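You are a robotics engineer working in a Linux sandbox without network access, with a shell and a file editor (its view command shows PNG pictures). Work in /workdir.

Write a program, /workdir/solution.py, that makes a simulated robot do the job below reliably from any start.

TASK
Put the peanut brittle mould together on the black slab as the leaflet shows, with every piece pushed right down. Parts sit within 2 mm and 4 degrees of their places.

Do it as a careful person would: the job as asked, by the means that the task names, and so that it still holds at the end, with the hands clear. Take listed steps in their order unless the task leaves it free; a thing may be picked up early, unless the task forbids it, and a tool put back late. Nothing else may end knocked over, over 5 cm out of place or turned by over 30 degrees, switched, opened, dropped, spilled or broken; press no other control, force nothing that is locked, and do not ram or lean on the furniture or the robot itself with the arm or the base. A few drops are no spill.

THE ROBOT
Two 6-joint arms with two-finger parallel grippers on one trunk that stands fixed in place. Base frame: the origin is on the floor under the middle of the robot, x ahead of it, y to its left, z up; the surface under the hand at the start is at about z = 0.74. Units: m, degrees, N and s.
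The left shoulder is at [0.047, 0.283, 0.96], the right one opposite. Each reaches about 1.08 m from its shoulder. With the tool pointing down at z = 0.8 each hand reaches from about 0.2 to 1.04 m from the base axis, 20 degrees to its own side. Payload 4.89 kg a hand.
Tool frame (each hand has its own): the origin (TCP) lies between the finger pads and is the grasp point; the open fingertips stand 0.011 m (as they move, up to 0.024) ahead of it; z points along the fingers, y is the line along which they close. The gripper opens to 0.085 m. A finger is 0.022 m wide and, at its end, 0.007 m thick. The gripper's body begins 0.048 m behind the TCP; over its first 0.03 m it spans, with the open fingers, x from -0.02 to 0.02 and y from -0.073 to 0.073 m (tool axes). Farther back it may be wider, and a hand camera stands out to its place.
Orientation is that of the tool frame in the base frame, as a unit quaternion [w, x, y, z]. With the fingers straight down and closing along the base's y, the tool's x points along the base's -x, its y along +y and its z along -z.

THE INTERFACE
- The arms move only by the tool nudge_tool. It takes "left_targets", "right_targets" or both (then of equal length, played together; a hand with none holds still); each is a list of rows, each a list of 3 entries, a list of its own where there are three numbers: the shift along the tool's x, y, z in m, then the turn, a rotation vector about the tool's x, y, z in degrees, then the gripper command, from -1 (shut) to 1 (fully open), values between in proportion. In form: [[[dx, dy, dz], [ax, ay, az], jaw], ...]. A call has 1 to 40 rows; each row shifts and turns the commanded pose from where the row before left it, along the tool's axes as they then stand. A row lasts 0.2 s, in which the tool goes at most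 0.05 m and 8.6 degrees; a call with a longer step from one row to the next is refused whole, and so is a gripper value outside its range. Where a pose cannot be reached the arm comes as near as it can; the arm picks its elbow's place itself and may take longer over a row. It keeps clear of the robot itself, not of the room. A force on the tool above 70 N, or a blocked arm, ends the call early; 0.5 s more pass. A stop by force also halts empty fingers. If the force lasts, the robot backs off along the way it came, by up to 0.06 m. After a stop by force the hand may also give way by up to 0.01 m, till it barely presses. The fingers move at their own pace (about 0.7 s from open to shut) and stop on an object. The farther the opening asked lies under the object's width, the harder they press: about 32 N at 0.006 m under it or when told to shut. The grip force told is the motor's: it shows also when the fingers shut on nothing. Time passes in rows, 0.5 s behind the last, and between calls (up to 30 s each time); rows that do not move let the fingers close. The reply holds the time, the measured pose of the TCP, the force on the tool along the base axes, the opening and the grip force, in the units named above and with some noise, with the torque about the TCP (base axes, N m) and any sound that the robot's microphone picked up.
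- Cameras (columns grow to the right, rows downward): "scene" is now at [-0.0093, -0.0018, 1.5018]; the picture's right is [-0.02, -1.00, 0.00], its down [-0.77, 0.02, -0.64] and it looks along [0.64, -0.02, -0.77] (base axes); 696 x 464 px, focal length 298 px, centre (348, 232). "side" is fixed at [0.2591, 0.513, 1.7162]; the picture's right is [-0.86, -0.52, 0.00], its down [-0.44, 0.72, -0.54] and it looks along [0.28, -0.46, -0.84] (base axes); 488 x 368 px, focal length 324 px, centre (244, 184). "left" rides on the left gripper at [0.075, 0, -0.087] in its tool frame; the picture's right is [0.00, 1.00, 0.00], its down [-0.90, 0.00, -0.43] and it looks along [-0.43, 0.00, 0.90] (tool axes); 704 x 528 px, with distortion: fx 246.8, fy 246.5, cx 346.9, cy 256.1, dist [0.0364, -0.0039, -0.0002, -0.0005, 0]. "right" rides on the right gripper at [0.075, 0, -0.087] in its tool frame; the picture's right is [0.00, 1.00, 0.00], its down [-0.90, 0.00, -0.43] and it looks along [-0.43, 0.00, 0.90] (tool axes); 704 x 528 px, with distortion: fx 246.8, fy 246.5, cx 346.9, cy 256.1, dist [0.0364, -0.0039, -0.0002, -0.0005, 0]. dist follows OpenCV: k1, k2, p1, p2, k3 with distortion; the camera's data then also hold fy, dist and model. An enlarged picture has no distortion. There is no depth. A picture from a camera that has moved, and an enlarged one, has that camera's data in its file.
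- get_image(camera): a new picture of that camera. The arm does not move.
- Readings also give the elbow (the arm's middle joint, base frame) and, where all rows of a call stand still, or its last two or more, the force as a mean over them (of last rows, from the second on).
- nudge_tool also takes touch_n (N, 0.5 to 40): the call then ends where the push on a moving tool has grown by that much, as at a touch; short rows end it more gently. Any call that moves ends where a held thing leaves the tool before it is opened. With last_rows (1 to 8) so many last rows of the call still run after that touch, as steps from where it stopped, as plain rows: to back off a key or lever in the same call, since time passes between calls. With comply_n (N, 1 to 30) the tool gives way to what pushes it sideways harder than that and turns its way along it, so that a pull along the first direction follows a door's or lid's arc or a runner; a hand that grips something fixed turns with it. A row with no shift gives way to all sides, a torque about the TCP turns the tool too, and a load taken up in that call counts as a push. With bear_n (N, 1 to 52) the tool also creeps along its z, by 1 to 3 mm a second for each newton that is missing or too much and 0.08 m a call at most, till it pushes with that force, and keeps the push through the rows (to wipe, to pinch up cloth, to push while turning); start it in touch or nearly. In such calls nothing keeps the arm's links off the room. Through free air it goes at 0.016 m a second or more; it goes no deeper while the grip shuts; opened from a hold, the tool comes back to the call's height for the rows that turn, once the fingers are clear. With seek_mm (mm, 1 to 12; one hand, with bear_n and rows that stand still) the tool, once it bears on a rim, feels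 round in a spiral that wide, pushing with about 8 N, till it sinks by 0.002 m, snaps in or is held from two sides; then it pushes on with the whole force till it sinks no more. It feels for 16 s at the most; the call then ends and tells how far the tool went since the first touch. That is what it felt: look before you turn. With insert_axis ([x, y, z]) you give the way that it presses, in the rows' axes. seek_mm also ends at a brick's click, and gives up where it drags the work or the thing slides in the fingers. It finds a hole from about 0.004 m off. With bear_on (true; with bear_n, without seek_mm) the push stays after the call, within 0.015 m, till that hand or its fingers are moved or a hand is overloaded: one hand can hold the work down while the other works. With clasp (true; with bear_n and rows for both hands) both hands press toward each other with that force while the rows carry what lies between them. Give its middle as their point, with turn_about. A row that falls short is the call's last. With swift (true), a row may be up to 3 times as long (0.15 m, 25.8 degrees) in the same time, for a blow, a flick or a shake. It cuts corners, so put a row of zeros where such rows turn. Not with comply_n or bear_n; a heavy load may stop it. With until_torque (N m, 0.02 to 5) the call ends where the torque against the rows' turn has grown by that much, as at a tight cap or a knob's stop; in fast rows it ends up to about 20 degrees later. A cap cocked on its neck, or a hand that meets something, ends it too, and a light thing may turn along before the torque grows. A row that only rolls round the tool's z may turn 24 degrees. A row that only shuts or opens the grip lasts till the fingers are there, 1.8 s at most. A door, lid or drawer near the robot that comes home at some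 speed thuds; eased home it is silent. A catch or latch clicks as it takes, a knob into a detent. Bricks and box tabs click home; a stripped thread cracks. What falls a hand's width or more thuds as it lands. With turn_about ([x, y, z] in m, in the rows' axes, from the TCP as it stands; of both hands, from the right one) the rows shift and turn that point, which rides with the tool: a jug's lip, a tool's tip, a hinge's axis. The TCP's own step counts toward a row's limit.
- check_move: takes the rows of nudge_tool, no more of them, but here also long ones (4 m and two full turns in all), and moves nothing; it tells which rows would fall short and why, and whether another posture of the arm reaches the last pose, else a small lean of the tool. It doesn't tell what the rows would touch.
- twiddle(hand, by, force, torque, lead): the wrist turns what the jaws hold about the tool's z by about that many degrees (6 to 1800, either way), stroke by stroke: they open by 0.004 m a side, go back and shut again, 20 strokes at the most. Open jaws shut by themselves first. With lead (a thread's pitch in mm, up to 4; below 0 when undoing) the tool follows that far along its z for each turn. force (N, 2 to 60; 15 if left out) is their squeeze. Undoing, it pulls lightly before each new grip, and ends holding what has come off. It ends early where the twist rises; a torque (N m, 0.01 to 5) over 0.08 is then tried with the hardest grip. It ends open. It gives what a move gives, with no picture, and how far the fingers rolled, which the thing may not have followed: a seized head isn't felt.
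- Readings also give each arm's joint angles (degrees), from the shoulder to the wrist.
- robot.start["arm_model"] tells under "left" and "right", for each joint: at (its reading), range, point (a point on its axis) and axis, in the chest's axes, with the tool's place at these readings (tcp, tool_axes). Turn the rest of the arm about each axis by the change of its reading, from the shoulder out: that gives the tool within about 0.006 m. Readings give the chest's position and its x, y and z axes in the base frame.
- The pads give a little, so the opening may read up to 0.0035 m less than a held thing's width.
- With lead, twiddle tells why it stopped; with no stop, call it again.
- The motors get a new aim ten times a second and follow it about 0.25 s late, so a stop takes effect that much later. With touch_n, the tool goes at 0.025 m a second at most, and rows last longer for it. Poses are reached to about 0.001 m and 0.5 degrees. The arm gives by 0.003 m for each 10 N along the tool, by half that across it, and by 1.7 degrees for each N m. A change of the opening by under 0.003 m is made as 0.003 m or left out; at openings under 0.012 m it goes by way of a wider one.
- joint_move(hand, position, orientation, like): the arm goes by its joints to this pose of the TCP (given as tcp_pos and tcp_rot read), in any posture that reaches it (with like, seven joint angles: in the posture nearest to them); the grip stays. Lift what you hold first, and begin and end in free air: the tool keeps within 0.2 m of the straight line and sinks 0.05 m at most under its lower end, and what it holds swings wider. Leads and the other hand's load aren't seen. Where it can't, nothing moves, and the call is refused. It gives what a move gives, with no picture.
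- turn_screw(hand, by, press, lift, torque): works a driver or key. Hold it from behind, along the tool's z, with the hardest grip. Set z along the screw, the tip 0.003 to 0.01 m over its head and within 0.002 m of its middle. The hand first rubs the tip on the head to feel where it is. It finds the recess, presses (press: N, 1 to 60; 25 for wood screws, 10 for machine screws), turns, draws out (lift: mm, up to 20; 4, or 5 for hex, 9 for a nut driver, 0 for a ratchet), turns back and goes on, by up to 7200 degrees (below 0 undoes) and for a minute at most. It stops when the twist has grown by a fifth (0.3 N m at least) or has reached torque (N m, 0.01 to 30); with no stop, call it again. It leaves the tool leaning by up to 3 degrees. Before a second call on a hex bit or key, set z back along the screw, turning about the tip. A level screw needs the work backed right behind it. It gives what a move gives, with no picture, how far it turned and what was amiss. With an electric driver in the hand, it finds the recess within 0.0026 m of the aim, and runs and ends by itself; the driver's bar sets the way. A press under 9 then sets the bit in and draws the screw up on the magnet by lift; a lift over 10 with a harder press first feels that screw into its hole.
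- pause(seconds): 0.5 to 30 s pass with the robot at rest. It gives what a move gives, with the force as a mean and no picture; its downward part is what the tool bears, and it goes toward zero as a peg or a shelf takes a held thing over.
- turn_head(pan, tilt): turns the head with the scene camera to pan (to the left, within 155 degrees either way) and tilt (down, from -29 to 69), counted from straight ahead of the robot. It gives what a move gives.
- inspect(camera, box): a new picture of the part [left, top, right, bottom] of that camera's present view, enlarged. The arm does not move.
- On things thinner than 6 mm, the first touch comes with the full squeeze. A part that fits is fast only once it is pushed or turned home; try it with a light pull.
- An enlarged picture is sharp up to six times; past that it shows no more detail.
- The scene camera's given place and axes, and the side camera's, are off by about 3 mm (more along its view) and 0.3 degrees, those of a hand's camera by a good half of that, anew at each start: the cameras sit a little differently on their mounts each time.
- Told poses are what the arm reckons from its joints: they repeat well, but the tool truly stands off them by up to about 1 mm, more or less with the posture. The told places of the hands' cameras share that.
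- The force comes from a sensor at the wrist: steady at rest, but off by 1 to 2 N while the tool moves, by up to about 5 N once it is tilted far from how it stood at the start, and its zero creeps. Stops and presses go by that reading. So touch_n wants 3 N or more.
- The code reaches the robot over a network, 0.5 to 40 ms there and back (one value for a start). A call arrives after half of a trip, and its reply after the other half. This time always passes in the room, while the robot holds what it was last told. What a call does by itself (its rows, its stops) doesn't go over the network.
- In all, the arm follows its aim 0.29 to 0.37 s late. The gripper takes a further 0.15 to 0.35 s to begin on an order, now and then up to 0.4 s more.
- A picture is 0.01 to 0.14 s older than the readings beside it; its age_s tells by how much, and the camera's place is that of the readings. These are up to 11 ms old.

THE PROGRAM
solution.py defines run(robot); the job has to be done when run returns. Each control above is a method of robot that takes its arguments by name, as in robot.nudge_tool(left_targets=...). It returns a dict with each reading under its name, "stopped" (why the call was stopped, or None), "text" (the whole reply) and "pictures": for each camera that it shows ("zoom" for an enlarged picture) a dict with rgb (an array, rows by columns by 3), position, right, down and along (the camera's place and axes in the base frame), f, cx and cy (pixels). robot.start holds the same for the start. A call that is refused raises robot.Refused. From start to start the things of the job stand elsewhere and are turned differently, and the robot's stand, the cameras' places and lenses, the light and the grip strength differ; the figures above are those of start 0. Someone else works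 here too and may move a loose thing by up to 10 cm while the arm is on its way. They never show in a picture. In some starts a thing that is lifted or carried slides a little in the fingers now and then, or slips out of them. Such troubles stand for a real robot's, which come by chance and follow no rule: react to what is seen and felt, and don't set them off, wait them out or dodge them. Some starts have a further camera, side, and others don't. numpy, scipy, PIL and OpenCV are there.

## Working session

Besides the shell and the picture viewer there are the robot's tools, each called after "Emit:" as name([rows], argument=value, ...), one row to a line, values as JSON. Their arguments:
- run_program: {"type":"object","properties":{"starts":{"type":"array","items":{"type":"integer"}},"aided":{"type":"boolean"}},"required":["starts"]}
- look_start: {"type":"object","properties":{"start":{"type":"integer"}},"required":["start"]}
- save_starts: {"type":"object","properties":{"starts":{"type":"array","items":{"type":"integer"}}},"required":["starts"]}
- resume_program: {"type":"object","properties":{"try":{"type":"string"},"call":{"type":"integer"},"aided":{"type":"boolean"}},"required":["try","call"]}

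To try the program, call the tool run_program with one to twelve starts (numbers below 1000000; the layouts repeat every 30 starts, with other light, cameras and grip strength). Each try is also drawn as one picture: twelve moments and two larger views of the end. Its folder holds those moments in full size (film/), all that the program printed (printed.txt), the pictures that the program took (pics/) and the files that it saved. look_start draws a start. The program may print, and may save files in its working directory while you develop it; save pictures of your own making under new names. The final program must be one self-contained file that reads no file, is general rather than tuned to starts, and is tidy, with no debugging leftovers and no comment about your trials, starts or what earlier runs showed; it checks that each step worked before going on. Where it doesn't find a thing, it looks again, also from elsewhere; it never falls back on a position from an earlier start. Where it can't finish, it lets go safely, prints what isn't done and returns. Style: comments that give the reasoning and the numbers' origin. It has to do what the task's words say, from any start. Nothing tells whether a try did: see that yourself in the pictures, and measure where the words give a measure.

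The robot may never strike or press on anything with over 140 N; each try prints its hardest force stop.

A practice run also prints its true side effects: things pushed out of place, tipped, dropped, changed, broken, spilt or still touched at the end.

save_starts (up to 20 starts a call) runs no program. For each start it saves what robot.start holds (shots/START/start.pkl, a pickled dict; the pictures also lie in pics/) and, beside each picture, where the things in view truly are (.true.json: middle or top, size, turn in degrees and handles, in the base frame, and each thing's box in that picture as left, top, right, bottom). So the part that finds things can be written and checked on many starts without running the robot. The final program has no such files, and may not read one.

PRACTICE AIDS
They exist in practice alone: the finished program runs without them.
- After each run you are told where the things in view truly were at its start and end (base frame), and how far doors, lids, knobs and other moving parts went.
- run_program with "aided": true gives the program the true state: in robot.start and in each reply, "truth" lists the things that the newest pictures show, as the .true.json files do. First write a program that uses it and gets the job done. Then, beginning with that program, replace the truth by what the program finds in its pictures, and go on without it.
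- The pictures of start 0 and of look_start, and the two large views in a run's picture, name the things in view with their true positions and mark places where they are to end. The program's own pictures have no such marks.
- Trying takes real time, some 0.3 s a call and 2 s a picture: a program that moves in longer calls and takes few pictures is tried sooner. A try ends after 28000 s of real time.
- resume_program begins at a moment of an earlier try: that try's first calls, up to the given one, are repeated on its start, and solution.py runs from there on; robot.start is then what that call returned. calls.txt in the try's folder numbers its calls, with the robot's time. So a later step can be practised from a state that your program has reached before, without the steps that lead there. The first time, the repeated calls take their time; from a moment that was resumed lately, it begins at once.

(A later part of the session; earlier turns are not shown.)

```bash
cd /workdir/dev; cat src/a_base.py src/b_shapes.py
```

```text
"""Put the peanut brittle mould together on the slab, in the leaflet's order.

Every piece is found by fitting its edge model to hand camera pictures, picked up, stood upright
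by a handover where it lies on its side, lined up over its seat while both hand cameras watch,
pushed down, and measured again.  Lengths are in metres, angles in degrees, poses 4x4 matrices.
"""
import copy
import itertools

import cv2
import numpy as np
from scipy.spatial.transform import Rotation

MM = 0.001
X, Y, Z = np.eye(3)


class Trouble(Exception):
    """A step did not work out; `where` is the place that needs a new look before the next try."""

    def __init__(self, what, where=None):
        super().__init__(what)
        self.where = where


# ------------------------------------------------------------------------------------- geometry

def unit(v):
    return v / np.linalg.norm(v, axis=-1, keepdims=True)


def turn(vector):
    """Rotation matrix of a rotation vector in degrees."""
    return cv2.Rodrigues(np.radians(np.asarray(vector, float)))[0]


def turn_of(R):
    """Rotation vector in degrees of a rotation matrix."""
    return Rotation.from_matrix(R).as_rotvec(degrees=True)


def pose(p=(0, 0, 0), R=np.eye(3)):
    T = np.eye(4)
    T[:3, :3], T[:3, 3] = R, p
    return T


def inverse(T):
    return pose(-T[:3, :3].T @ T[:3, 3], T[:3, :3].T)


def apply(T, points):
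    return np.asarray(points) @ T[:3, :3].T + T[:3, 3]


def shifted(T, by):
    """The pose T moved along the base axes."""
    return pose(by) @ T


def gap_between(A, B):
    """Distance and angle between two poses."""
    return np.linalg.norm(A[:3, 3] - B[:3, 3]), np.linalg.norm(turn_of(A[:3, :3].T @ B[:3, :3]))


def swing(a, b):
    """The smallest rotation that takes the unit vector a to b."""
    axis = np.cross(a, b)
    sine = np.linalg.norm(axis)
    return turn(axis / max(sine, 1e-12) * np.degrees(np.arctan2(sine, a @ b)))


def heading(v):
    return np.degrees(np.arctan2(v[1], v[0]))


def wrap(angle, period=360):
    return (angle + period / 2) % period - period / 2


DOWN = np.diag([-1.0, 1.0, -1.0])  # fingers down, the hand's camera on the robot's side


def pointing(yaw=0.0, along=-Z):
    """Tool orientation: DOWN turned about the vertical, then swung to point along a direction."""
    return swing(-Z, unit(np.asarray(along, float))) @ turn(Z * yaw) @ DOWN


def yaw_of(R):
    """The yaw that `pointing` needs to give R."""
    return heading(swing(-Z, R[:, 2]).T @ -R[:, 0])


# --------------------------------------------------------------------------------------- shapes
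# Sizes were measured in enlarged pictures of the parts.  In a piece's own frame x runs along it,
# y through its thickness and z up, as it stands in the mould.

TABLE_Z = 0.740
HEIGHT = 28 * MM                  # of every piece
PIN_X, PIN_Y, PIN_HEIGHT = 127 * MM, 73 * MM, 20 * MM
WALL_X, LONG_Y = 108.5 * MM, 21 * MM
SHORT_XS = 35 * MM * np.arange(-2, 3)
NARROW, WIDE = 4.2 * MM, 11.2 * MM  # slots: 0.6 mm of play to each side of a 3 or 10 mm piece


def box(centre, half, R=np.eye(3)):
    return pose(centre, R), np.array(half, float)


TABLE = box((0.6, 0, TABLE_Z - 0.1), (2, 2, 0.1))


class Shape:
    """A solid as boxes (for hiding and for collisions) and as points on its edges (for fitting).

    Each edge point has the edge's direction and the normals of the two faces that meet there.
    """

    def __init__(self, name, half, wooden=False, rounding=0.0):
        self.name, self.half, self.wooden, self.rounding = name, np.array(half) * MM, wooden, rounding
        self.boxes = []
        self.edges = np.zeros((0, 4, 3))

    def add_edge(self, a, b, normal_a, normal_b):
        length = np.linalg.norm(b - a)
        # Short edges alone fix a piece lengthwise, so they get more points; corners are blurred.
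        count = int(np.ceil(length / ((4 if length > 20 * MM else 1.5) * MM)))
        rim = min(0.3, (0.8 * MM + 1.5 * self.rounding) / length)
        rows = [[a + t * (b - a), unit(b - a), normal_a, normal_b] for t in np.linspace(rim, 1 - rim, count)]
        self.edges = np.concatenate([self.edges, rows])

    def add_circle(self, centre, radius, face, wall_sign):
        for angle in range(0, 360, 20):
            out = turn(Z * angle)[:, 0]
            row = [centre + radius * out, np.cross(Z, out), face, wall_sign * out]
            self.edges = np.concatenate([self.edges, [row]])

    def extrude(self, across, depth=0.0, upper=(), lower=()):
        """Build the solid from its outline in x and `across`, with (x, width) notches in two sides."""
        v, w = np.eye(3)[across], np.eye(3)[3 - across]
        hx, hv, hw = self.half[0], self.half[across], self.half[3 - across]
        outline = []
        for side, notches in ((-1, lower), (1, upper)):  # anticlockwise
            outline.append((side * hx, side * hv))
            for x, width in sorted(notches, reverse=side > 0):
                first, last, floor = x + side * width / 2, x - side * width / 2, side * (hv - depth)
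                outline += [(first, side * hv), (first, floor), (last, floor), (last, side * hv)]
            outline.append((-side * hx, side * hv))
        corners = np.array([x * X + y * v for x, y in outline])
        runs = unit(np.roll(corners, -1, axis=0) - corners)
        normals = np.outer(runs @ v, X) - np.outer(runs @ X, v)
        for i, a in enumerate(corners):
            b = corners[(i + 1) % len(corners)]
            for side in (-1, 1):
                self.add_edge(a + side * hw * w, b + side * hw * w, normals[i], side * w)
            if runs[i - 1] @ normals[i] > 0:  # inner corners hardly show
                self.add_edge(a - hw * w, a + hw * w, normals[i - 1], normals[i])
        cuts = np.unique(corners[:, 0])
        for first, last in zip(cuts, cuts[1:]):
            mid = (first + last) / 2
            top, foot = (hv - depth * any(abs(mid - x) < width / 2 for x, width in notches)
                         for notches in (upper, lower))
            self.boxes.append(box(mid * X + (top - foot) / 2 * v,
                                  (last - first) / 2 * X + (top + foot) / 2 * v + hw * w))
        return self

    def add_racks(self, xs, y, thickness):
        """The four small blocks that hold a piece upright on a board, at each of the xs (all in mm)."""
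        for x, a, b in itertools.product(xs, (-1, 1), (-1, 1)):
            self.boxes.append(box(np.array([x + a * (thickness / 2 + 3), b * y, 10.5]) * MM, np.array([2.5, 5, 5.5]) * MM))


def make_shapes():
    for_short = [(x, NARROW) for x in SHORT_XS]
    for_long = [(y, NARROW) for y in (-LONG_Y, LONG_Y)]
    for_walls = [(x, WIDE) for x in (-WALL_X, WALL_X)]
    rail = Shape("rail", (138, 10, 14), wooden=True).extrude(1, 6 * MM, upper=for_short + for_walls)
    wall = Shape("end wall", (68.4, 5, 14), wooden=True).extrude(2, HEIGHT / 2, upper=for_long)
    long = Shape("long divider", (121, 1.5, 14)).extrude(2, HEIGHT / 2, upper=for_short, lower=for_walls)
    short = Shape("short divider", (68.4, 1.5, 14)).extrude(2, HEIGHT / 2, lower=for_long)
    slab = Shape("slab", (150, 100, 9), rounding=1.5 * MM).extrude(1)
    for a, b in itertools.product((-1, 1), repeat=2):
        rail.add_circle(a * PIN_X * X + b * HEIGHT / 2 * Z, 4.6 * MM, b * Z, -1)
    rail_board = Shape("rail board", (100, 150, 5), rounding=1.5 * MM).extrude(1)
    divider_board = Shape("divider board", (140, 85, 5), rounding=1.5 * MM).extrude(1)
    rail_board.add_racks((30, 74), 88, 3)
    divider_board.add_racks(range(-120, 37, 39), 52, 3)
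    divider_board.add_racks((77, 119), 52, 10)
    return rail, wall, long, short, slab, rail_board, divider_board


RAIL, WALL, LONG, SHORT, SLAB, RAIL_BOARD, DIVIDER_BOARD = make_shapes()
PINS = [box((a * PIN_X, b * PIN_Y, SLAB.half[2] + PIN_HEIGHT / 2), (3.5 * MM, 3.5 * MM, PIN_HEIGHT / 2))
        for a, b in itertools.product((-1, 1), repeat=2)]
CORNERS = np.array(list(itertools.product((-1, 1), repeat=3)))


class Body:
    """A shape at a pose in the base frame."""

    def __init__(self, shape, T):
        self.shape, self.T, self.merit = shape, T, 0

    @property
    def centre(self):
        return self.T[:3, 3]

    @property
    def corners(self):
        return apply(self.T, CORNERS * self.shape.half)

    def boxes(self):
        return placed(self.T, self.shape.boxes)


def envelope(body, margin):
    """A plain block round a body, to keep a fit away from that body's edges."""
    shape = Shape("envelope", (body.shape.half + margin) / MM)
    shape.boxes = [box((0, 0, 0), shape.half)]
    return Body(shape, body.T)


def fingertip(gap):
    """How far the fingertips stand ahead of the TCP: they swing on links 57.5 mm long."""
    return np.sqrt(0.0575 ** 2 - (gap / 2 - 0.0057) ** 2) - 0.033


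def gripper_boxes(gap):
    """The gripper in its tool frame: the two pads first, then the links and the body."""
    tip, y = fingertip(gap), gap / 2

    def link(side, a, b, half_width, half_thickness):
        a, b = np.array([0, side * a[0], a[1]]), np.array([0, side * b[0], b[1]])
        run = unit(b - a)
        return box((a + b) / 2, (half_width, half_thickness, np.linalg.norm(b - a) / 2 + half_thickness / 2),
                   np.column_stack([X, np.cross(run, X), run]))

    knuckle = (y + 0.0255, tip - 0.051)
    elbow = (0.0555 + 0.08 * gap, -0.0635 - 0.28 * gap)
    boxes = [box((0, side * (y + 0.0035), tip - 0.019), (0.011, 0.0035, 0.019)) for side in (-1, 1)]
    for side in (-1, 1):
        boxes += [link(side, (y + 0.007, tip - 0.022), (y + 0.009, tip - 0.045), 0.009, 0.006),
                  link(side, (y + 0.009, tip - 0.042), knuckle, 0.0135, 0.007),
                  link(side, knuckle, elbow, 0.0135, 0.007),
                  link(side, (y + 0.0075, tip - 0.0445), (0.0132, -0.0775), 0.0195, 0.006),
                  link(side, elbow, (0.03, -0.0835), 0.0135, 0.007)]
    return boxes + [box((0, 0, -0.08), (0.03, 0.04, 0.017)), box((0, 0, -0.16), (0.038, 0.04, 0.07))]


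def make_pads():
    """The sharp edges of the fully open pads that the hand's camera sees, in the tool frame."""
    pads = Shape("pads", (11, 50, 26))
    for side in (-1, 1):
        for ends in (((-11, 42.8, -24), (-11, 42.8, 5)), ((11, 43.9, -24), (11, 43.9, 4)),
                     ((11, 49.35, -24), (11, 49.35, -3)), ((-5, 42.8, 11.3), (5, 42.8, 11.3)),
                     ((-10, 42.8, -26), (10, 42.8, -26))):
            pads.add_edge(*(np.array(ends) * (MM, side * MM, MM)), -side * Y, -side * Y)
    return pads


PADS = make_pads()


def placed(T, boxes):
    return [(T @ frame, half) for frame, half in boxes]


def clearance(these, those, enough=0.03):
    """The least gap between two sets of boxes, by separating axes; `enough` where it is wider."""
    (A, a), (B, b) = ([np.array(column) for column in zip(*boxes)] for boxes in (these, those))
    between = B[None, :, :3, 3] - A[:, None, :3, 3]
    outside = (np.abs(np.einsum("ijk,jkl->ijl", between, B[:, :3, :3])) - b).max(-1)
    i, j = np.nonzero(outside - np.linalg.norm(a, axis=1)[:, None] < enough)
    if not len(i):
        return enough
    U, V = A[i, :3, :3].transpose(0, 2, 1), B[j, :3, :3].transpose(0, 2, 1)
    axes = np.concatenate([U, V, unit(np.cross(U[:, :, None], V[:, None]).reshape(-1, 9, 3) + 1e-9)], axis=1)
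    span = sum((np.abs(axes @ W.transpose(0, 2, 1)) * half[:, None]).sum(-1) for W, half in ((U, a[i]), (V, b[j])))
    return min(enough, (np.abs((axes * between[i, j, None]).sum(-1)) - span).max(1).min())
```

```bash
cd /workdir/dev; cat src/e_arm.py src/e_grasp.py
```

```text
# ----------------------------------------------------------------------------------------- arms

class Chain:
    """An arm's kinematics, to know beforehand which poses and which ways round it can manage."""

    def __init__(self, model, chest):
        used = [i for i, axis in enumerate(model["axis"]) if np.any(axis)]
        self.used = used
        self.y_limit = np.inf  # for the joints' middles, where a wall stands beside the arm
        self.at = np.array(model["at"])[used]
        self.low, self.high = np.array(model["range"])[used].T
        self.points = apply(chest, np.array(model["point"])[used])
        self.axes = unit(np.array(model["axis"])[used]) @ chest[:3, :3].T
        self.tool = chest @ pose(model["tcp"], turn(turn_of(np.array(model["tool_axes"]).T)))

    def forward(self, q):
        """Tool pose, and a point on and the direction of each joint's axis."""
        T, points, axes = np.eye(4), [], []
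        for point, axis, angle in zip(self.points, self.axes, q - self.at):
            points.append(apply(T, point))
            axes.append(T[:3, :3] @ axis)
            R = turn(axis * angle)
            T = T @ pose(point - R @ point, R)
        return T @ self.tool, np.array(points), np.array(axes)

    def solve(self, goal, q):
        """Joint angles for a pose close to that of q, and the room that they leave.

        That is the least of the degrees to a joint's stop and of half the millimetres to y_limit.
        """
        for _ in range(12):
            T, points, axes = self.forward(q)
            error = np.r_[goal[:3, 3] - T[:3, 3], np.radians(turn_of(goal[:3, :3] @ T[:3, :3].T))]
            if np.abs(error).max() < 1e-3:
                return q, min(*(q - self.low), *(self.high - q), *(self.y_limit - points[2:, 1]) / (2 * MM))
            J = np.vstack([np.cross(axes, T[:3, 3] - points).T, axes.T])
            q = q + np.degrees(np.linalg.solve(J.T @ J + 1e-5 * np.eye(6), J.T @ error)).clip(-20, 20)
        return q, -np.inf


def between(A, B, spin, step, step_angle):
    """Poses from A to B on a straight line that starts and ends gently; the yaw changes by spin."""
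    a, b = A[:3, :3], B[:3, :3]
    lean_a, lean_b = (turn_of(swing(-Z, R[:, 2])) for R in (a, b))
    rows = max(gap_between(A, B)[0] / step, np.hypot(spin, np.linalg.norm(lean_b - lean_a)) / step_angle)
    weights = np.ones(int(rows) + 1)
    if rows > 2:
        weights = np.r_[0.3, 0.7, weights[1:], 0.7, 0.3]
    return [pose(A[:3, 3] + t * (B[:3, 3] - A[:3, 3]),
                 turn(lean_a + t * (lean_b - lean_a)) @ turn(Z * (yaw_of(a) + t * spin)) @ DOWN)
            for t in np.cumsum(weights) / weights.sum()]


CAMERA_BOX = box((0.06, 0, -0.11), (0.035, 0.025, 0.025))
FULL_GAP = 0.085


class Hand:
    """One arm with its gripper and camera.  `readings` is shared between the two hands."""

    def __init__(self, robot, side, readings):
        self.robot, self.side, self.readings = robot, side, readings
        self.outward = 1 if side == "left" else -1
        chest = pose(readings["chest position"], np.array(readings["chest axes"]).T)
        self.chain = Chain(readings["arm_model"][side], chest)
        self.opening = FULL_GAP       # as commanded
        self.lens = readings["pictures"][side]
        self.told_mount = inverse(self.pose) @ camera_pose(self.lens)
        self.correction = np.eye(4)   # from the camera's told pose to its true one
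        self.cast = 1.0               # the camera's colour cast
        self.held, self.grip = None, None  # the piece in the fingers and its pose in the tool frame

    @property
    def pose(self):
        w, x, y, z = self.readings[self.side + "_tcp_rot"]
        return pose(self.readings[self.side + "_tcp_pos"], Rotation.from_quat((x, y, z, w)).as_matrix())

    @property
    def joints(self):
        return np.array(self.readings[self.side + "_joint angles"])[self.chain.used]

    @property
    def gap(self):
        return self.readings[self.side + "_finger_gap"]

    @property
    def load(self):
        """Force and torque in the tool frame, after a call that ended in still rows."""
        return np.array([self.readings[self.side + key] for key in ("_mean force", "_torque")]) @ self.pose[:3, :3]

    @property
    def mount(self):
        return self.told_mount @ self.correction

    def boxes(self):
        """Gripper, camera and held piece in the tool frame."""
        load = placed(self.grip, self.held.shape.boxes) if self.held else []
        return gripper_boxes(max(self.gap, self.opening)) + [CAMERA_BOX] + load

    def plan(self, goals, step=0.04, start=None, spare=4):
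        """Row poses through the goals and the joint angles at the end; None if the arm can't do it.

        A way keeps `spare` room to the arm's limits, or what it has now, for the small moves at its end.
        """
        A, q = start or (self.pose, self.joints)
        poses, spare = [], min(spare, self.chain.solve(A, q)[1] - 0.5)
        for B in goals:
            short = wrap(yaw_of(B[:3, :3]) - yaw_of(A[:3, :3]))
            for spin in (short, short - np.copysign(360, short)):  # the wrist has stops at 175
                leg, end = between(A, B, spin, step, 8.0), q
                for T in leg:
                    end, room = self.chain.solve(T, end)
                    if room <= spare:
                        break
                else:
                    break
            else:
                return None
            poses += leg
            A, q = B, end
        return poses, q

    def note(self, reply):
        """Take in a reply; a piece that has left the fingers is trouble."""
        self.readings.update(reply)
        if self.held:
            self.held.T = self.pose @ self.grip
            # A held 3 mm divider reads 2.9 mm.
            if self.gap < 0.4 * width_between_pads(self.held.shape, self.grip) or "left the tool" in (reply["stopped"] or ""):
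                piece, self.held = self.held, None
                raise Trouble(f"a {piece.shape.name} slipped out of the fingers", piece.centre)
        return reply["stopped"]

    def play(self, poses, rest=0, **options):
        """Run the rows that lead through the poses, then `rest` still rows.  Returns why it stopped."""
        jaw = float(np.clip(2 * self.opening / FULL_GAP - 1, -1, 1))
        steps = [inverse(A) @ B for A, B in zip([self.pose] + poses, poses)] + [np.eye(4)] * rest
        rows = [[S[:3, 3].tolist(), turn_of(S[:3, :3]).tolist(), jaw] for S in steps]
        for first in range(0, len(rows), 40):
            stopped = self.note(self.robot.nudge_tool(**{self.side + "_targets": rows[first:first + 40]}, **options))
            if stopped:
                return stopped
        return None

    def move(self, goal, step=0.02, rest=0, **options):
        way = self.plan([goal], step, spare=0)
        if way is None:
            raise Trouble(f"the {self.side} arm cannot reach {goal[:3, 3].round(3)}")
        return self.play(way[0], rest, **options)

    def shift(self, by, **options):
        return self.move(shifted(self.pose, by), **options)

    def feel(self, by, force, step=2 * MM):
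        """Go on until something pushes back; the arm's lag adds some 5 N for each mm of a row."""
        rows = int(np.linalg.norm(by) / step) + 1
        way = [shifted(self.pose, by * (k + 1) / rows) for k in range(rows)]
        stopped = self.play(way, touch_n=force)
        if not stopped and gap_between(way[-1], self.pose)[0] > 2 * MM:
            # It still presses.  Rows count from the commanded pose, so bring that back to the hand.
            self.play([self.pose @ inverse(way[-1]) @ self.pose])
        return stopped

    def set_opening(self, opening):
        self.opening = opening
        self.play([], rest=1)

    def aimed(self, eye, target):
        """The tool pose that puts the camera at `eye`, with the target well clear of the fingers."""
        R = pointing(0, target - eye) @ turn(Y * 9)
        return pose(eye - R @ self.mount[:3, 3], R)

    def picture(self, points=None):
        """An enlarged picture that takes in the points, or the camera's whole view."""
        size = np.array(self.lens["rgb"].shape[1::-1])
        corners = np.array([(0, 0), size])
        if points is not None:
            local = apply(inverse(self.pose @ self.mount), points)
            corners = local[:, :2] / local[:, 2:].clip(0.01) * self.lens["f"] + (self.lens["cx"], self.lens["cy"])
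        low = corners.min(0).clip(0, size - 100)
        high = corners.max(0).clip(low + 100, size)
        return self.robot.inspect(camera=self.side, box=[int(v) for v in (*low, *high)])["pictures"]["zoom"]

    def look(self, points=None, hidden_by=()):
        hidden_by = [*hidden_by, *placed(self.pose, gripper_boxes(self.gap))]
        return View(self.picture(points), self.correction, hidden_by, self.cast)

    def calibrate(self):
        """The camera sits some 2 mm off its told place; the open pads in its picture show how."""
        pads = Body(PADS, self.pose)
        view = View(self.picture(envelope(pads, 0.008).corners))
        self.correction, = fit([(pads, FIXED)], [view], reach=6 * MM, cameras=[(view, (2, 2, 3, 0.05, 0.05, 0.15))])
        log('camera', self.side, (self.correction[:3, 3] / MM).round(1), np.round(support(pads, [view]), 2))
        if min(support(pads, [view])) < 0.45:
            raise Trouble(f"the {self.side} camera does not show the fingers")


# --------------------------------------------------------------------------------------- grasps
# A hold is the tool's pose in a piece's frame, a grip the piece's pose in the tool's frame.

DEEP = 19.5 * MM   # fingertips this far down the piece still stay 8 mm above the slab
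GROUND = 3 * MM    # fingertips planned this close over a piece's lowest edge feel their way down
APART = 45 * MM    # two grippers on one piece: their links are 39 mm wide
# How far from its middle a piece may be held on its way into the mould.  A short divider's
# fingers must pass between the long ones, which leave them 8 mm to either side.
OFF_MIDDLE = {RAIL: 62 * MM, WALL: 22 * MM, LONG: 47 * MM, SHORT: 5 * MM}


def width_between_pads(shape, grip):
    return 2 * shape.half[np.abs(grip[1, :3]).argmax()]


def hold_on(shape, face, along, camera_side, depth):
    """The hold that comes down on a face, with the fingertips `depth` beyond it."""
    x, z = camera_side * X, -face
    y = np.cross(z, x)
    back = np.abs(face) @ shape.half - depth + fingertip(2 * np.abs(y) @ shape.half)
    return pose(along * X + back * face, np.column_stack([x, y, z]))


def face_held(grip):
    """The face of the piece that looks toward the hand."""
    axis = 1 + np.abs(grip[2, 1:3]).argmax()
    return -np.sign(grip[2, axis]) * np.eye(3)[axis]


def is_top(shape, face):
    return face[2] > 0.5 or (shape is RAIL and face[2] < -0.5)  # a rail is the same either way up


def ready_for_seat(shape, grip):
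    return is_top(shape, face_held(grip)) and abs(inverse(grip)[0, 3]) < OFF_MIDDLE[shape]


def askew(shape, hold):
    """Whether the pads may fail to turn the piece square: thin edges at over 8 degrees, wood at over 16."""
    return np.abs(hold[:3, 1]).max() < (0.96 if shape.wooden else 0.99)


def squared(grip):
    """The grip once the pads have shut: they centre the piece and turn its faces flat to theirs."""
    axis = np.abs(grip[1, :3]).argmax()
    pinch = grip[:3, 3] - grip[:3, 0] * grip[0, 3] / grip[0, 0]  # where its axis passes the pads
    R = swing(grip[:3, axis] * np.sign(grip[1, axis]), Y)
    return pose(pinch * (1, 0, 1), R) @ pose(-pinch) @ grip


def grasps(piece, hand, racked):
    """(cost, hold, opening) for all the ways to take a piece from above, the cheapest first."""
    shape, R = piece.shape, piece.T[:3, :3]
    reach = int((shape.half[0] - 0.012) / MM)
    places = [s * MM for s in (0, 10, 20, 27, 35, 46, 56, 72, 90, 110) if s <= reach]
    options = []
    for face, along, camera_side in itertools.product((Y, -Y, Z, -Z), {*places, *(-s for s in places)}, (1, -1)):
        if (R @ face)[2] < 0.6:
            continue
        yaw = abs(yaw_of(R @ hold_on(shape, face, 0, camera_side, 0)[:3, :3]))
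        best = 27 * MM * camera_side * (shape is LONG)  # there the camera still sees its end
        cost = 3 * (1 - (R @ face)[2]) + (yaw / 180) ** 3 + abs(along - best) / 0.06
        if is_top(shape, face):
            cost += 8 * (abs(along) > OFF_MIDDLE[shape] - MM)  # two handovers to mend that
        elif abs(face[1]):
            cost += 4 + max(APART - abs(along), 0) / 0.02 + 8 * (APART - abs(along) > OFF_MIDDLE[shape] - MM)
            # With its top toward the other hand the wrist needn't go to its stop for the handover.
            cost += 0.9 * (shape is not RAIL and camera_side * face[1] * hand.outward < 0)
        else:
            cost += 8
        width, pivot = 2 * shape.half[2 if face[1] else 1], pose(along * X)
        # Wood is turned square by the pads, so the hand may lean; a rack would jam, and come along.
        leans = (0, -5, 5, -10, 10, -15, 15) if shape.wooden and not racked else (0,)
        depths = (DEEP, 15 * MM) + (8 * MM, 5 * MM) * int(abs(face[1]))
        holds = [((DEEP - depth) / 0.02 + (lean / 9) ** 2, hold_on(shape, face, along, camera_side, depth), lean)
                 for depth in depths for lean in leans]
        if face[1] and (R @ face)[2] > 0.71:  # straight down to the ground, however it is tilted
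            up = unit(R[2] * (0, 1, 1))
            hold = hold_on(shape, up, along, camera_side, 2 * np.abs(up) @ shape.half - GROUND)
            holds.append((1 + 6 * askew(shape, hold), hold, 0))
        for (extra, hold, lean), slack in itertools.product(holds, (16 * MM, 10 * MM, 6 * MM)):
            options.append((cost + extra + 0.006 / slack, pivot @ pose(R=turn(X * lean)) @ inverse(pivot) @ hold, width + slack))
    return sorted(options, key=lambda option: option[0])
```

```bash
cd /workdir/dev; cat src/f_job.py
```

```text
# ------------------------------------------------------------------------------------ the table

HIGH = TABLE_Z + 0.33      # a TCP at this height passes over the leaflet, which is 0.265 tall
CARRY_Z = TABLE_Z + 0.065  # a carried piece's lowest point: 19 mm over the mould, and a short fall


class Seat:
    """A piece's place on the slab.

    `bearer` is the kind of piece whose notches take its two ends, and `rim` the height at which it
    meets its guides.  It stands on them if it is `beside` its place: in mm, along and across.
    """

    def __init__(self, shape, x, y, yaw, bearer, rim, beside):
        self.shape, self.bearer, self.rim, self.beside = shape, bearer, rim, np.array([*beside, 0]) * MM
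        self.T = pose((x, y, SLAB.half[2] + HEIGHT / 2), turn(Z * yaw))


# The leaflet's order.  A rail's grooves are on its +y side, so these yaws turn them inward.
SEATS = ([Seat(RAIL, 0, side * PIN_Y, yaw, None, PIN_HEIGHT, (7, 0)) for side, yaw in ((1, 180), (-1, 0))]
         + [Seat(WALL, x, 0, 90, RAIL, HEIGHT, (0, 6)) for x in (-WALL_X, WALL_X)]
         + [Seat(LONG, 0, y, 0, WALL, HEIGHT, (6, 7)) for y in (LONG_Y, -LONG_Y)]
         + [Seat(SHORT, x, 0, 90, RAIL, HEIGHT, (0, 6)) for x in SHORT_XS])


def twins(shape):
    """The turns after which a piece looks the same."""
    return np.eye(4), pose(R=turn((Y if shape is RAIL else Z) * 180))


def patch(centre, half):
    """The corners of a level rectangle, to frame a picture."""
    return centre + CORNERS[::2] * (*half, 0)


class Workplace:
    """What is known to be on the table, how to move among it and how to look at it."""

    def __init__(self, robot):
        self.robot, self.readings = robot, dict(robot.start)
        self.left, self.right = self.hands = [Hand(robot, side, self.readings) for side in ("left", "right")]
        self.room, self.leaflet = [TABLE], []
        self.slab, self.boards, self.loose, self.seated = None, {}, [], {}
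        self.surveys = 0

    def other(self, hand):
        return self.right if hand is self.left else self.left

    def hand_for(self, point):
        """The hand on that side of the slab, unless it is full."""
        hand = self.left if point[1] > self.slab.centre[1] else self.right
        return self.other(hand) if hand.held else hand

    def inmost_first(self):
        """The hands in the order in which they can go back to their own sides."""
        return sorted(self.hands, key=lambda hand: (hand.pose[1, 3] - self.slab.centre[1]) * hand.outward)

    def bodies(self, but=None):
        return [body for body in (self.slab, *self.boards.values(), *self.loose, *self.seated.values())
                if body is not but]

    def obstacles(self, but=None):
        return (self.room + self.leaflet + placed(self.slab.T, PINS)
                + [part for body in self.bodies(but) for part in body.boxes()])

    def missing(self, shape):
        at_hand = [*self.loose, *self.seated.values(), *(hand.held for hand in self.hands if hand.held)]
        return sum(seat.shape is shape for seat in SEATS) - sum(body.shape is shape for body in at_hand)

    # ------------------------------------------------------------------------------------ moving

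    def route(self, hand, goal):
        """The first of some ever higher and wider ways to the goal that touches nothing."""
        start, moving, other = hand.pose, hand.boxes(), self.other(hand)
        fixed = self.obstacles() + placed(other.pose, other.boxes())
        rooms = [clearance(placed(T, moving), fixed) for T in (start, goal)]
        if rooms[1] < 0:
            return None
        ways = [[goal]]
        for z in (TABLE_Z + 0.12, TABLE_Z + 0.2, HIGH):
            up, over = (shifted(T, Z * max(z - T[2, 3], 0)) for T in (start, goal))
            ways += [[up, goal], [over, goal], [up, over, goal],
                     [up, shifted(up, -0.07 * X), shifted(over, -0.07 * X), over, goal]]
        for goals in ways:
            way = hand.plan(goals, 0.03 if hand.held else 0.045)
            if way and all(clearance(placed(T, moving), fixed, 0.012) > min(0.011, *rooms) - MM for T in way[0]):
                return way[0]
        return None

    def travel(self, hand, *goals, rest=0):
        """Go to the first of these poses that can be reached; the arm needs two rows to come to rest."""
        for goal in goals:
            way = hand.plan([goal]) and self.route(hand, goal)
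            if way:
                stopped = hand.play(way, rest)
                if stopped or gap_between(hand.pose, goal)[0] > 0.01:
                    raise Trouble(f"the {hand.side} arm did not get there: {stopped}")
                return
        raise Trouble(f"no way for the {hand.side} arm to {goals[0][:3, 3].round(2)}")

    def park(self, hand):
        """Out of the other hand's way; a piece is kept low, in case it falls."""
        place = np.array([0.42, self.slab.centre[1] + (0.36 if hand is self.left else -0.5),
                          TABLE_Z + 0.12 if hand.held else HIGH])
        if np.linalg.norm(hand.pose[:3, 3] - place) > 0.05:
            self.travel(hand, *(pose(place - hand.outward * less * Y, DOWN) for less in (0, 0.04)))

    def reaches(self, hand, seat):
        """Whether the hand gets to a seat, with room to spare for lining up."""
        place = apply(self.slab.T, seat.T[:3, 3]) + (0.02, -0.045 * hand.outward, 0.08)
        return bool(hand.plan([pose(place, DOWN)], 0.08))

    # ----------------------------------------------------------------------------------- looking

    def view(self, hand, eye, target, half):
        """Look at a patch of the table from `eye`, or from nearer the arm's home if need be."""
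        hand.opening = FULL_GAP
        home = unit(np.array([0.5, 0.2 * hand.outward, HIGH + 0.1]) - eye)
        self.travel(hand, *(hand.aimed(eye + home * by, target) for by in np.arange(0, 0.25, 0.03)), rest=2)
        return hand.look(patch(target, half), self.leaflet)

    def spot_slab(self):
        """Roughly, with the head's camera; with the head turned if the first picture won't do."""
        picture = self.readings["pictures"].get("scene")
        grippers = [(T, half + 0.008) for hand in self.hands for T, half in placed(hand.pose, gripper_boxes(hand.gap))]
        for pan in (0, 20, -20, None):
            self.slab = picture and find_plate(View(picture, hidden_by=grippers), SLAB, blackness, (0.65, 0), (0.35, 0.5))
            if self.slab:
                return
            if pan is None:
                raise Trouble("the slab is nowhere to be seen")
            self.robot.turn_head(pan=pan, tilt=50)
            picture = self.robot.get_image(camera="scene")["pictures"]["scene"]

    def follow_slab(self, guesses, views, reach):
        """Measure the slab from the guess that suits the views best; what is on it has gone along."""
        def measured(guess):
            slab = Body(SLAB, guess)
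            mould = [Body(body.shape, guess @ inverse(self.slab.T) @ body.T) for body in self.seated.values()]
            fit([(slab, ON_TABLE)], views, [*self.boards.values(), *self.loose, *mould], reach)
            for body in mould:
                body.T = slab.T @ inverse(guess) @ body.T
            return sum(sum(support(body, views, mould)) for body in [slab, *mould]), slab, mould

        _, self.slab, mould = max(map(measured, guesses), key=lambda result: result[0])
        for body, moved in zip(self.seated.values(), mould):
            body.T = moved.T

    def find_slab(self, hand):
        """From a wide view above it, which also shows the camera's colour cast: the slab is grey."""
        self.park(self.other(hand))
        hand.opening = FULL_GAP
        self.travel(hand, pose((*self.slab.centre[:2] + (-0.03, 0.06 * hand.outward), HIGH), DOWN), rest=2)
        view = hand.look(hidden_by=self.leaflet)
        found = find_plate(view, SLAB, blackness, self.slab.centre[:2], (0.3, 0.3)) or self.slab
        # An end wall cuts 40 mm off the black patch, so its middle may be off by that much.
        self.follow_slab([self.slab.T] + [found.T @ pose(by * X) for by in (0, -0.02, 0.02, -0.04, 0.04)], [view], 15 * MM)
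        log('slab', show(self.slab), np.round(support(self.slab, [view], self.bodies()), 2))
        if min(support(self.slab, [view], self.bodies())) < 0.25:
            raise Trouble("the slab is not to be seen", self.slab.centre)
        if not self.seated:
            colours, valid, _ = view.overhead(TABLE_Z + 2 * SLAB.half[2], self.slab.centre[:2], (0.06, 0.06), 2 * MM)
            grey = np.median(colours[valid], axis=0) * hand.cast
            hand.cast = grey / grey.mean()
        return view

    def find_room(self, view):
        """The leaflet behind the slab and the wall left of the table; unseen, they count as close."""
        hand, (x, y, _) = self.left, self.slab.centre
        front = free_table(view, self.slab.centre + 0.125 * X, 0, 0.2, 0.1) or x + 0.15
        self.leaflet = [box((front + 0.1, y, TABLE_Z + 0.135), (0.105, 0.27, 0.135))]
        self.travel(hand, pose((x - 0.08, y + 0.28, HIGH), DOWN), rest=2)
        edge = free_table(hand.look(), self.slab.centre + (-0.1, 0.47, 0), 1, 0.4, 0.15) or y + 0.55
        self.room = [TABLE, box((0.6, edge + 0.11, 1), (2, 0.1, 1))]
        hand.chain.y_limit = edge - 0.037  # the wrist's housings are that thick
        log('room', round(front - x, 3), round(edge - y, 3))

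    def find_boards(self, views, centre, settled):
        """The two boards are much alike, so where both shapes claim one place the better fit wins."""
        guesses = [find_plate(views[0], shape, yellowness, centre[:2], (0.3, 0.3))
                   for shape in (RAIL_BOARD, DIVIDER_BOARD) if shape not in settled]
        for board in filter(None, guesses):
            fit([(board, ON_TABLE)], views, reach=12 * MM)
            board.merit = min(support(board, views))
            log('board', show(board), np.round(support(board, views), 2))
            rivals = [other for other in self.boards.values()
                      if other.shape is not board.shape and np.linalg.norm(other.centre - board.centre) < 0.15]
            if board.merit > max([0.42] + [other.merit for other in rivals]):
                self.boards = {other.shape: other for other in [*self.boards.values(), board] if other not in rivals}

    def survey(self, place, half=(0.19, 0.21)):
        """Bring up to date what lies loose in a patch of the table.  Returns the views."""
        centre, hand = np.array([*place[:2], TABLE_Z + 0.02]), self.hand_for(place)
        self.park(self.other(hand))
        # From a triangle, as any straight edge lies well across two of its sides; a new one each time.
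        self.surveys += 1
        views = [self.view(hand, centre + 1.8 * half[1] * (turn(Z * angle) @ (0.26, 0, 1) - 0.1 * X), centre, half)
                 for angle in 47 * self.surveys + np.array([0, 120, 240])]
        keep('survey', views, self)

        def in_patch(body):
            return np.all(np.abs(body.centre - centre)[:2] < np.array(half) - 0.04)

        self.find_boards(views, centre, [shape for shape, board in self.boards.items()
                                         if not in_patch(board) or min(support(board, views, self.bodies())) > 0.4])
        for piece in [piece for piece in self.loose if in_patch(piece)]:
            fit([(piece, SURVEYED)], views, self.bodies())
            piece.merit = merit(piece, views, self.bodies())
            if piece.merit < LIKELY:
                log('   gone', show(piece), round(piece.merit, 1))
                self.loose.remove(piece)
        for piece in find_pieces(views, [shape for shape in OFF_MIDDLE if self.missing(shape) > 0], self.bodies()):
            log('   found', show(piece), round(piece.merit, 1))
            self.loose.append(piece)
        for piece in sorted(self.loose, key=lambda piece: piece.merit):
            if self.missing(piece.shape) < 0:
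                self.loose.remove(piece)
        return views

    def search(self, shape, near):
        """Survey one patch after the other for missing pieces; not for long while others are at hand."""
        places = [self.slab.centre + (dx, dy, 0) for dx, dy in
                  ((0.02, 0.36), (0, 0), (0.02, -0.36), (-0.18, 0.18), (-0.18, -0.18), (0, -0.6))]
        for count, place in enumerate([near, *sorted(places, key=lambda place: np.linalg.norm(place - near))]):
            if not self.missing(shape) or (count > 1 and any(piece.shape is shape for piece in self.loose)):
                return
            self.survey(place)

    # ------------------------------------------------------------------------ checking the mould

    def misfit(self, piece, seat):
        """How far a piece's corners are off their places in the seat, sideways and upward."""
        ideal = CORNERS * piece.shape.half
        offs = [apply(inverse(self.slab.T @ seat.T) @ piece.T @ twin, ideal) - ideal for twin in twins(piece.shape)]
        off = min(offs, key=np.linalg.norm)
        return np.abs(off[:, :2]).max(), off[:, 2].max()

    def shows(self, body, views):
        """Whether the views have its edges, as far as nothing hides them."""
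        return (edge_responses(body, views, self.bodies())[0] - 0.25).sum() >= 0

    def check_mould(self, views):
        """Measure the mould anew; returns the seats that look empty or whose pieces are off."""
        keep('mould', views, self)
        self.follow_slab([self.slab.T], views, 6 * MM)
        for seat, body in self.seated.items():
            body.T = self.slab.T @ seat.T
        fit([(self.slab, UNMOVED)] + [(body, SEATED) for body in self.seated.values()], views, self.bodies(),
            3 * MM, [(view, ARM_ERROR) for view in views])
        log('mould', np.round(support(self.slab, views, self.bodies()), 2), *['%s(%.1f %.1f|%.2f)' % (b.shape.name[0], *np.array(self.misfit(b, s)) / MM, support(b, views, self.bodies())[0]) for s, b in self.seated.items()])
        return [seat for seat, body in self.seated.items()
                if not self.shows(body, views) or self.misfit(body, seat)[0] > 2.8 * MM]
```

```bash
cd /workdir/dev; sed -n 1,290p src/g_job.py
```

```text
# -------------------------------------------------------------------------------------- the job

# A sway across a piece, in rows, as parts of its width; and the steps in mm along a piece that stands
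# on a rim.  These reach 4 mm either way, as far as it may have slid in the fingers.
SWAY = (0, 0.5, 1, 1, 0.5, 0, -0.5, -1, -1, -0.5, 0)
SEARCH = (2, 2, -2, -2, -2, -2, 2, 2)
GIVE = 0.2 * MM   # sideways, of the arm and the fingers, for each N
FLUSH = 0.8 * MM  # how well the fingertips can tell a change of height
RELEASE = 0.045  # a lasting push leaves the commanded pose some 25 mm under the hand
PROUD = 1.6 * MM  # and a height itself, with the arm's own error


class Job(Workplace):
    """The steps that put the pieces into the mould."""

    def __init__(self, robot):
        super().__init__(robot)
        self.prepared = False
        self.last_seen = {}  # for each kind of piece, where to look first for a missing one
        self.botched = []    # tool poses of grasps that failed

    # -------------------------------------------------------------------------------- picking up

    def best_grasp(self, piece, hand, dearest):
        """The cheapest grasp with room for the fingers that the arm can reach, if under `dearest`."""
        fixed = [part for part in self.obstacles(but=piece) if clearance([part], piece.boxes(), 0.2) < 0.2]
        above = hand.plan([pose((0.5, piece.centre[1] * 0.7, HIGH), DOWN)])
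        racked = any(clearance(piece.boxes(), board.boxes()[1:]) < 2 * MM for board in self.boards.values())
        out_of_reach = set()
        for cost, hold, opening in grasps(piece, hand, racked or self.stuck_in(piece)):
            if cost >= dearest:
                return None
            T, width = piece.T @ hold, width_between_pads(piece.shape, inverse(hold))
            key = (*hold[:3, :2].round(2).flat, hold[0, 3].round(3))
            if (key in out_of_reach or any(np.less(gap_between(T, other), (0.008, 20)).all() for other in self.botched[-3:])
                    or any(clearance(placed(T, gripper_boxes(gap) + [CAMERA_BOX]), fixed, 0.002) < MM for gap in (opening, width))):
                continue
            if above and hand.plan([T @ pose(-0.12 * Z), T, shifted(T, 0.07 * Z)], 0.08, (above[0][-1], above[1])):
                return cost, hold, opening
            out_of_reach.add(key)
        return None

    def stuck_in(self, piece):
        """The seat of a piece in whose notch a loose piece stands, if any."""
        return next((seat for seat, body in self.seated.items()
                     if clearance(piece.boxes(), [(body.T, body.shape.half)]) < -2 * MM), None)

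    def choose(self, seat):
        """The piece that is in the way, or else easiest to bring to the seat, with hand and grasp."""
        best, dearest, shape = None, 80, seat.shape
        pieces = [piece for piece in self.loose if piece.shape is shape]
        for piece in sorted(pieces, key=lambda piece: np.linalg.norm(piece.centre - self.slab.centre)):
            raised = placed(pose(6 * MM * Z), piece.boxes())
            covered = clearance(raised, [part for other in self.loose if other is not piece for part in other.boxes()] + [TABLE]) < -MM
            on_slab = clearance(piece.boxes(), [(self.slab.T, SLAB.half + (0, 0, 0.1))]) < 0
            failures = sum(on_body(np.array([apply(T, 0.02 * Z)] * 2), piece, 0.01) for T in self.botched)
            stuck = self.stuck_in(piece)  # then the hand on that neighbour's side has to hold it down
            near = self.hand_for(piece.centre - (self.slab.T[:3, :3] @ stuck.T[:3, 3] if stuck else 0))
            for hand in (near,) if stuck else (near, self.other(near)):
                extra = (20 * covered + 30 * (not on_slab) + 2 * (hand is not near)
                         + 10 * np.linalg.norm(piece.centre - self.slab.centre) + 5 * failures)
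                grasp = self.best_grasp(piece, hand, dearest - extra)
                if grasp:
                    last = hand if ready_for_seat(shape, inverse(grasp[1])) else self.other(hand)
                    cost = grasp[0] + extra + 12 * (not self.reaches(last, seat))
                    if cost < dearest:
                        dearest, best = cost, (hand, piece, *grasp[1:])
        if best is None:
            self.botched = []
            raise Trouble(f"no {shape.name} can be " + ("got hold of" if pieces else "seen"), pieces[0].centre if pieces else None)
        log('choose', best[0].side, show(best[1]), 'cost', round(dearest, 1), 'hold', (best[2][:3, 3] / MM).round(), best[2][:3, 2].round(2), round(best[3], 3))
        return best

    def measure(self, hand, piece, sigma, reach):
        """Fit a piece in a new picture, and make sure that it is where it was thought to be."""
        other = self.other(hand)
        view = hand.look(envelope(piece, 0.012).corners, self.leaflet + placed(other.pose, gripper_boxes(other.gap)))
        keep('measure', [view], self)
        log('   measure', end=' ') or setattr(self, 'before', piece.T)
        fit([(piece, sigma)], [view], self.bodies(), reach)
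        log(show(piece), 'moved', (apply(inverse(self.before), piece.centre) / MM).round(1), np.round([*support(piece, [view], self.bodies()), material(piece, [view], self.bodies())], 2))
        if support(piece, [view], self.bodies())[0] < 0.35 or not (other.held or material(piece, [view], self.bodies()) > 0.4):
            raise Trouble(f"the {piece.shape.name} is not where it was", piece.centre)

    def take(self, hand, piece, hold, opening):
        """Close in on a piece, looking twice on the way since it may get moved, and shut on it.

        Returns the hand's load from before it touched the piece.
        """
        hand.opening = FULL_GAP
        self.travel(hand, piece.T @ hold @ pose(-0.12 * Z), rest=2)
        self.measure(hand, piece, SURVEYED, 5 * MM)
        hand.opening = opening
        hand.move(piece.T @ hold @ pose(-0.035 * Z), rest=3)
        unloaded = hand.load
        self.measure(hand, piece, (1, 1, 0.5, 0.3, 0.3, 0.5), 3 * MM)
        square_up(piece)  # drawn out aslant, it would shove its rack
        width = width_between_pads(piece.shape, inverse(hold))
        half, tips = np.abs(hold[:3, 2]) @ piece.shape.half, hold[:3, 3] @ hold[:3, 2] + fingertip(width)
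        # The fingers grow longer as they shut, so where they meet the ground they go back by that much.
        growth = fingertip(width) - fingertip(opening)
        to_ground = half - tips < GROUND + MM / 2 and not self.other(hand).held
        goal = piece.T @ hold @ pose(Z * (growth + GROUND + 4 * MM) * to_ground)
        hand.move(piece.T @ hold @ pose(-(half + tips + 4 * MM) * Z), touch_n=5)
        if hand.feel(goal[:3, 3] - hand.pose[:3, 3], 4, MM if to_ground else 2 * MM):
            short = (inverse(hand.pose) @ piece.T @ hold)[2, 3]
            log('   touched, short by', round(short / MM, 1))
            if short > 4 * MM:
                raise Trouble("the fingers met something on their way down", piece.centre)
            hand.shift(-hand.pose[:3, 2] * np.floor(growth / MM) * MM)
        hand.set_opening(0)
        log('   shut', hand.gap, (inverse(hand.pose) @ piece.T)[:3, 3].round(4))
        if not 0.5 * width < hand.gap < width + 2.5 * MM:
            raise Trouble(f"the fingers did not get the {piece.shape.name}", piece.centre)
        hand.held, hand.grip = piece, squared(inverse(hand.pose) @ piece.T)
        return unloaded

    def pick(self, seat):
        """Lift a piece for the seat; returns the hand, or None if it only has been laid out better."""
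        self.search(seat.shape, self.last_seen[seat.shape])
        hand, piece, hold, opening = self.choose(seat)
        other = self.other(hand)
        self.park(other)
        self.botched.append(piece.T @ hold)
        try:
            unloaded = self.take(hand, piece, hold, opening)
        finally:  # it is in the hand now, or has to be looked for anew
            self.loose.remove(piece)
        stuck = self.stuck_in(piece)
        if stuck:  # the fits are snug enough to lift the whole mould
            hand.held = None  # so it is let go again if the other hand cannot get there
            self.hold_flat(other, stuck)
            hand.held = piece
        low = hand.pose
        self.botched.pop()  # a slip from here on is no fault of the grasp
        blocked = self.lift(hand, rest=2)
        log('   weight', (hand.load - unloaded)[0].round(1))
        if blocked or (hand.load - unloaded)[0, 2] > 3:  # the heaviest piece weighs 1.5 N, a board 2.9
            self.botched.append(low)
            hand.move(low, step=0.012, touch_n=10)
            hand.held = None
            raise Trouble(f"the {piece.shape.name} does not come free", piece.centre)
        if stuck:
            other.shift(RELEASE * Z)
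        if askew(piece.shape, hold):  # laid on the table, it settles on a face
            self.put_away(hand)
            return None
        return hand

    def lift(self, hand, rest=0):
        return hand.shift(max(CARRY_Z - hand.held.corners[:, 2].min(), 0.02) * Z, step=0.012, rest=rest)

    def set_down(self, hand):
        """Press the held piece on a free bit of table, which also squares it in the fingers."""
        piece, fixed = hand.held, self.obstacles()
        along_slab = wrap(heading(self.slab.T[:3, 0]), 180)
        spots = [pose((*self.slab.centre[:2] + (dx, dy * hand.outward), hand.pose[2, 3]), pointing(yaw))
                 for yaw in (yaw_of(hand.pose[:3, :3]), along_slab, along_slab - np.copysign(180, along_slab))
                 for dx in (-0.19, -0.23) for dy in (0.05, 0.15, -0.05, 0.25)]
        drop = apply(spots[0] @ hand.grip, CORNERS * piece.shape.half)[:, 2].min() - TABLE_Z
        self.travel(hand, *sorted(spots, key=lambda spot: -clearance(placed(shifted(spot, -drop * Z), hand.boxes()), fixed[1:], 0.02)))
        hand.shift(-(drop - 0.02) * Z, step=0.012)
        if not hand.feel(-0.03 * Z, 14) or piece.corners[:, 2].min() > TABLE_Z + 0.012:
            raise Trouble("the table does not feel free where it looked so", piece.centre)
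        R = piece.T[:3, :3]
        axis = np.abs(R[2]).argmax()
        piece.T = pose((*piece.centre[:2], TABLE_Z + piece.shape.half[axis]), swing(R[:, axis] * np.sign(R[2, axis]), Z) @ R)
        log('   set down', ((inverse(hand.grip) @ inverse(hand.pose) @ piece.T)[:3, 3] / MM).round(1))
        hand.grip = inverse(hand.pose) @ piece.T

    # ------------------------------------------------------------------------------ handing over

    def hand_over(self, giver):
        """Pass the piece on, a quarter turn nearer to being held by its top and its middle."""
        taker, piece = self.other(giver), giver.held
        shape, face, given = piece.shape, face_held(giver.grip), inverse(giver.grip)[0, 3]
        away = -np.copysign(1, given)
        if face[1]:
            faces, along = (Z, -Z) if shape is RAIL else (Z,), away * max(APART - abs(given), 0)
        else:
            faces, along = (Y, -Y), away * (APART + MM)
        self.park(taker)
        options = []
        for new, camera_side, spin in itertools.product(faces, (1, -1), (0, -15, 15, -30, 30)):
            # The piece points away from the robot and each hand leans 45 degrees to its own side.
            up, side = unit(face + new), unit(face - new) * giver.outward
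            T = pose((self.slab.centre[0] - 0.13, self.slab.centre[1], TABLE_Z + 0.1),
                     turn(Z * spin) @ np.array([np.cross(side, up), side, up]))
            hold = hold_on(shape, new, along, camera_side, DEEP if new[2] else 0.012)
            offer, accept = T @ inverse(giver.grip), T @ hold
            options.append((abs(spin) + (abs(yaw_of(offer[:3, :3])) + abs(yaw_of(accept[:3, :3]))) / 6, offer, accept, hold))
        for _, offer, accept, hold in sorted(options, key=lambda option: option[0]):
            if giver.plan([offer, offer @ pose(-0.08 * Z)]) and taker.plan([accept @ pose(-0.12 * Z), accept]):
                break
        else:
            raise Trouble("the hands cannot meet")
        log('hand over', giver.side, face, round(given, 3), 'yaws', round(yaw_of(offer[:3, :3])), round(yaw_of(accept[:3, :3])))
        self.travel(giver, offer)
        self.take(taker, piece, hold, width_between_pads(shape, inverse(hold)) + 0.018)
        giver.held = None
        giver.set_opening(giver.gap + 0.016)
        giver.move(giver.pose @ pose(-0.08 * Z))
        self.park(giver)
        return taker

    # -------------------------------------------------------------------------------- putting in

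    def target(self, seat):
        """Where a piece has to go: the pieces that take its ends have play of their own."""
        ideal = self.slab.T @ seat.T
        ends = apply(ideal, np.outer((-1, 1), seat.shape.half[0] * X))
        bearers = [(self.slab.T @ other.T, body) for other, body in self.seated.items() if other.shape is seat.bearer]
        for end in ends if bearers else ():
            place, body = min(bearers, key=lambda bearer: np.linalg.norm(bearer[0][:3, 3] - end))
            end[:] = apply(body.T @ inverse(place), end)
        return pose((*ends.mean(0)[:2], ideal[2, 3]), turn(Z * heading(ends[1] - ends[0])))

    def line_up(self, hand, seat):
        """The tool's pose with the piece right down in its seat, from one picture of both.

        The camera is in the piece's middle plane, so what counts most is seen best: how far the
        piece is to the side of its grooves.  Errors of arm and camera are the same for both.
        """
        piece, target = hand.held, self.target(seat)
        upright = [hand.grip @ twin for twin in twins(piece.shape) if (hand.grip @ twin)[2, 2] < 0]
        hand.grip = min(upright, key=lambda grip: abs(yaw_of((target @ inverse(grip))[:3, :3])))
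        # The camera sees 0.12 m along the piece.  A near end is held back from its groove, so that
        # both show plainly; for a far end the hand goes on till the camera sees its place.
        end = hand.grip[0, 3] + piece.shape.half[0]
        over = shifted(target, Z * (CARRY_Z + HEIGHT / 2 - target[2, 3])) @ inverse(hand.grip)
        self.travel(hand, over @ pose(X * (-0.012 if end < 0.1 else end - 0.095)), rest=2)
        view = hand.look(apply(hand.pose, patch(np.array([0.07, 0, 0.05]), (0.07, 0.09))), self.leaflet)
        keep('line_up', [view], self)
        told = view.T
        mould = list(self.seated.values()) if seat.bearer else [self.slab]
        others = self.bodies() + [envelope(piece, 2 * MM)]
        fit([(body, UNMOVED) for body in mould], [view], others, 3 * MM, [(view, ARM_ERROR)])
        met = np.concatenate([edge_responses(body, [view], others)[0] for body in mould]).mean()
        to_told = told @ inverse(view.T)
        piece.T = inverse(to_told) @ hand.pose @ hand.grip
        log('   line up: arm', ((apply(to_told, piece.centre) - piece.centre) / MM).round(2), turn_of(to_told[:3, :3]).round(2), 'met', round(met, 2)) or setattr(self, 'before', piece.T)
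        if piece.shape is RAIL:  # its grooves show how far it has slid; glints in steel slots do not
            slide(piece, [view], 6 * MM)
        fit([(piece, (2 if piece.shape is RAIL else 0.1, 0.7, 1.5, 0.05, 0.3, 0.3))], [view], reach=1.5 * MM)
        if piece.shape is not RAIL and end < 0.1:
            slide_to_end(piece, view)
        log('      in hand', (apply(inverse(self.before), piece.centre) / MM).round(2), turn_of((inverse(self.before) @ piece.T)[:3, :3]).round(2), np.round(support(piece, [view]), 2))
        if met < 0.4 or support(piece, [view])[0] < 0.3:
            raise Trouble(f"the {piece.shape.name} or its seat does not show as it should", self.slab.centre)
        hand.grip = inverse(hand.pose) @ to_told @ piece.T
        return to_told @ target @ inverse(hand.grip)

    def enter(self, hand, rim):
        """From the pose `rim`, where the piece would stand on its guides, work it 2.5 mm into them.

        Its height would not tell that it is in, since it turns in the fingers if one end is
        blocked; only the load does.  A blocked piece is swayed sideways under that light load, and
        moved toward the end that is in.  Returns the shift that takes off the side load, or None.
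        """
        for _ in range(2):  # the second move makes up for the arm's friction
            hand.move(shifted(rim, 2 * MM * Z), step=4 * MM, rest=3)
        unloaded, steps = hand.load, []
        hand.shift(Z * (rim[2, 3] - 2.5 * MM - hand.pose[2, 3]), rest=4)
        for count in range(len(SEARCH) + 2):
            force, torque = hand.load - unloaded
            # How much more the camera's end bears than the other one, in N.
            lever = hand.grip[:3, 3] + HEIGHT / 2 * Z
            uneven = (torque - np.cross(lever, force))[1] / hand.held.shape.half[0]
            log('   enter', ((inverse(rim) @ hand.pose)[:3, 3] / MM).round(1), force.round(1), round(uneven, 1), true_held(self, hand))
            aside = GIVE * force * (1, 1, 0)
            if 0.4 * abs(uneven) - force[2] < 2.3:  # free pieces read up to 1.9 N, blocked ones from 2.8
                return aside
            # The way is chosen once, since friction spoils that reading after a step along the piece.
            if not steps and (count or abs(uneven) > -0.5 * force[2]):
                steps = [-np.sign(uneven) * step for step in SEARCH]
            along, width = steps.pop(0) if steps else 0, 3 if count else 2
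            hand.play([hand.pose @ pose(aside + np.array([along, width * part, 0]) * MM) for part in SWAY], rest=4)
        return None

    def comes_free(self, hand, rim):
        """Raise a piece off its guides.  The fits grip from 3 mm on; if a rail comes along, go back."""
        low = hand.pose
        hand.shift(Z * (rim[2, 3] + 0.01 - low[2, 3]), step=3 * MM)  # the pins are twice as long
        if hand.feel(6 * MM * low[:3, 1], 5):
            hand.move(low, step=3 * MM)
            return False
        return True
```

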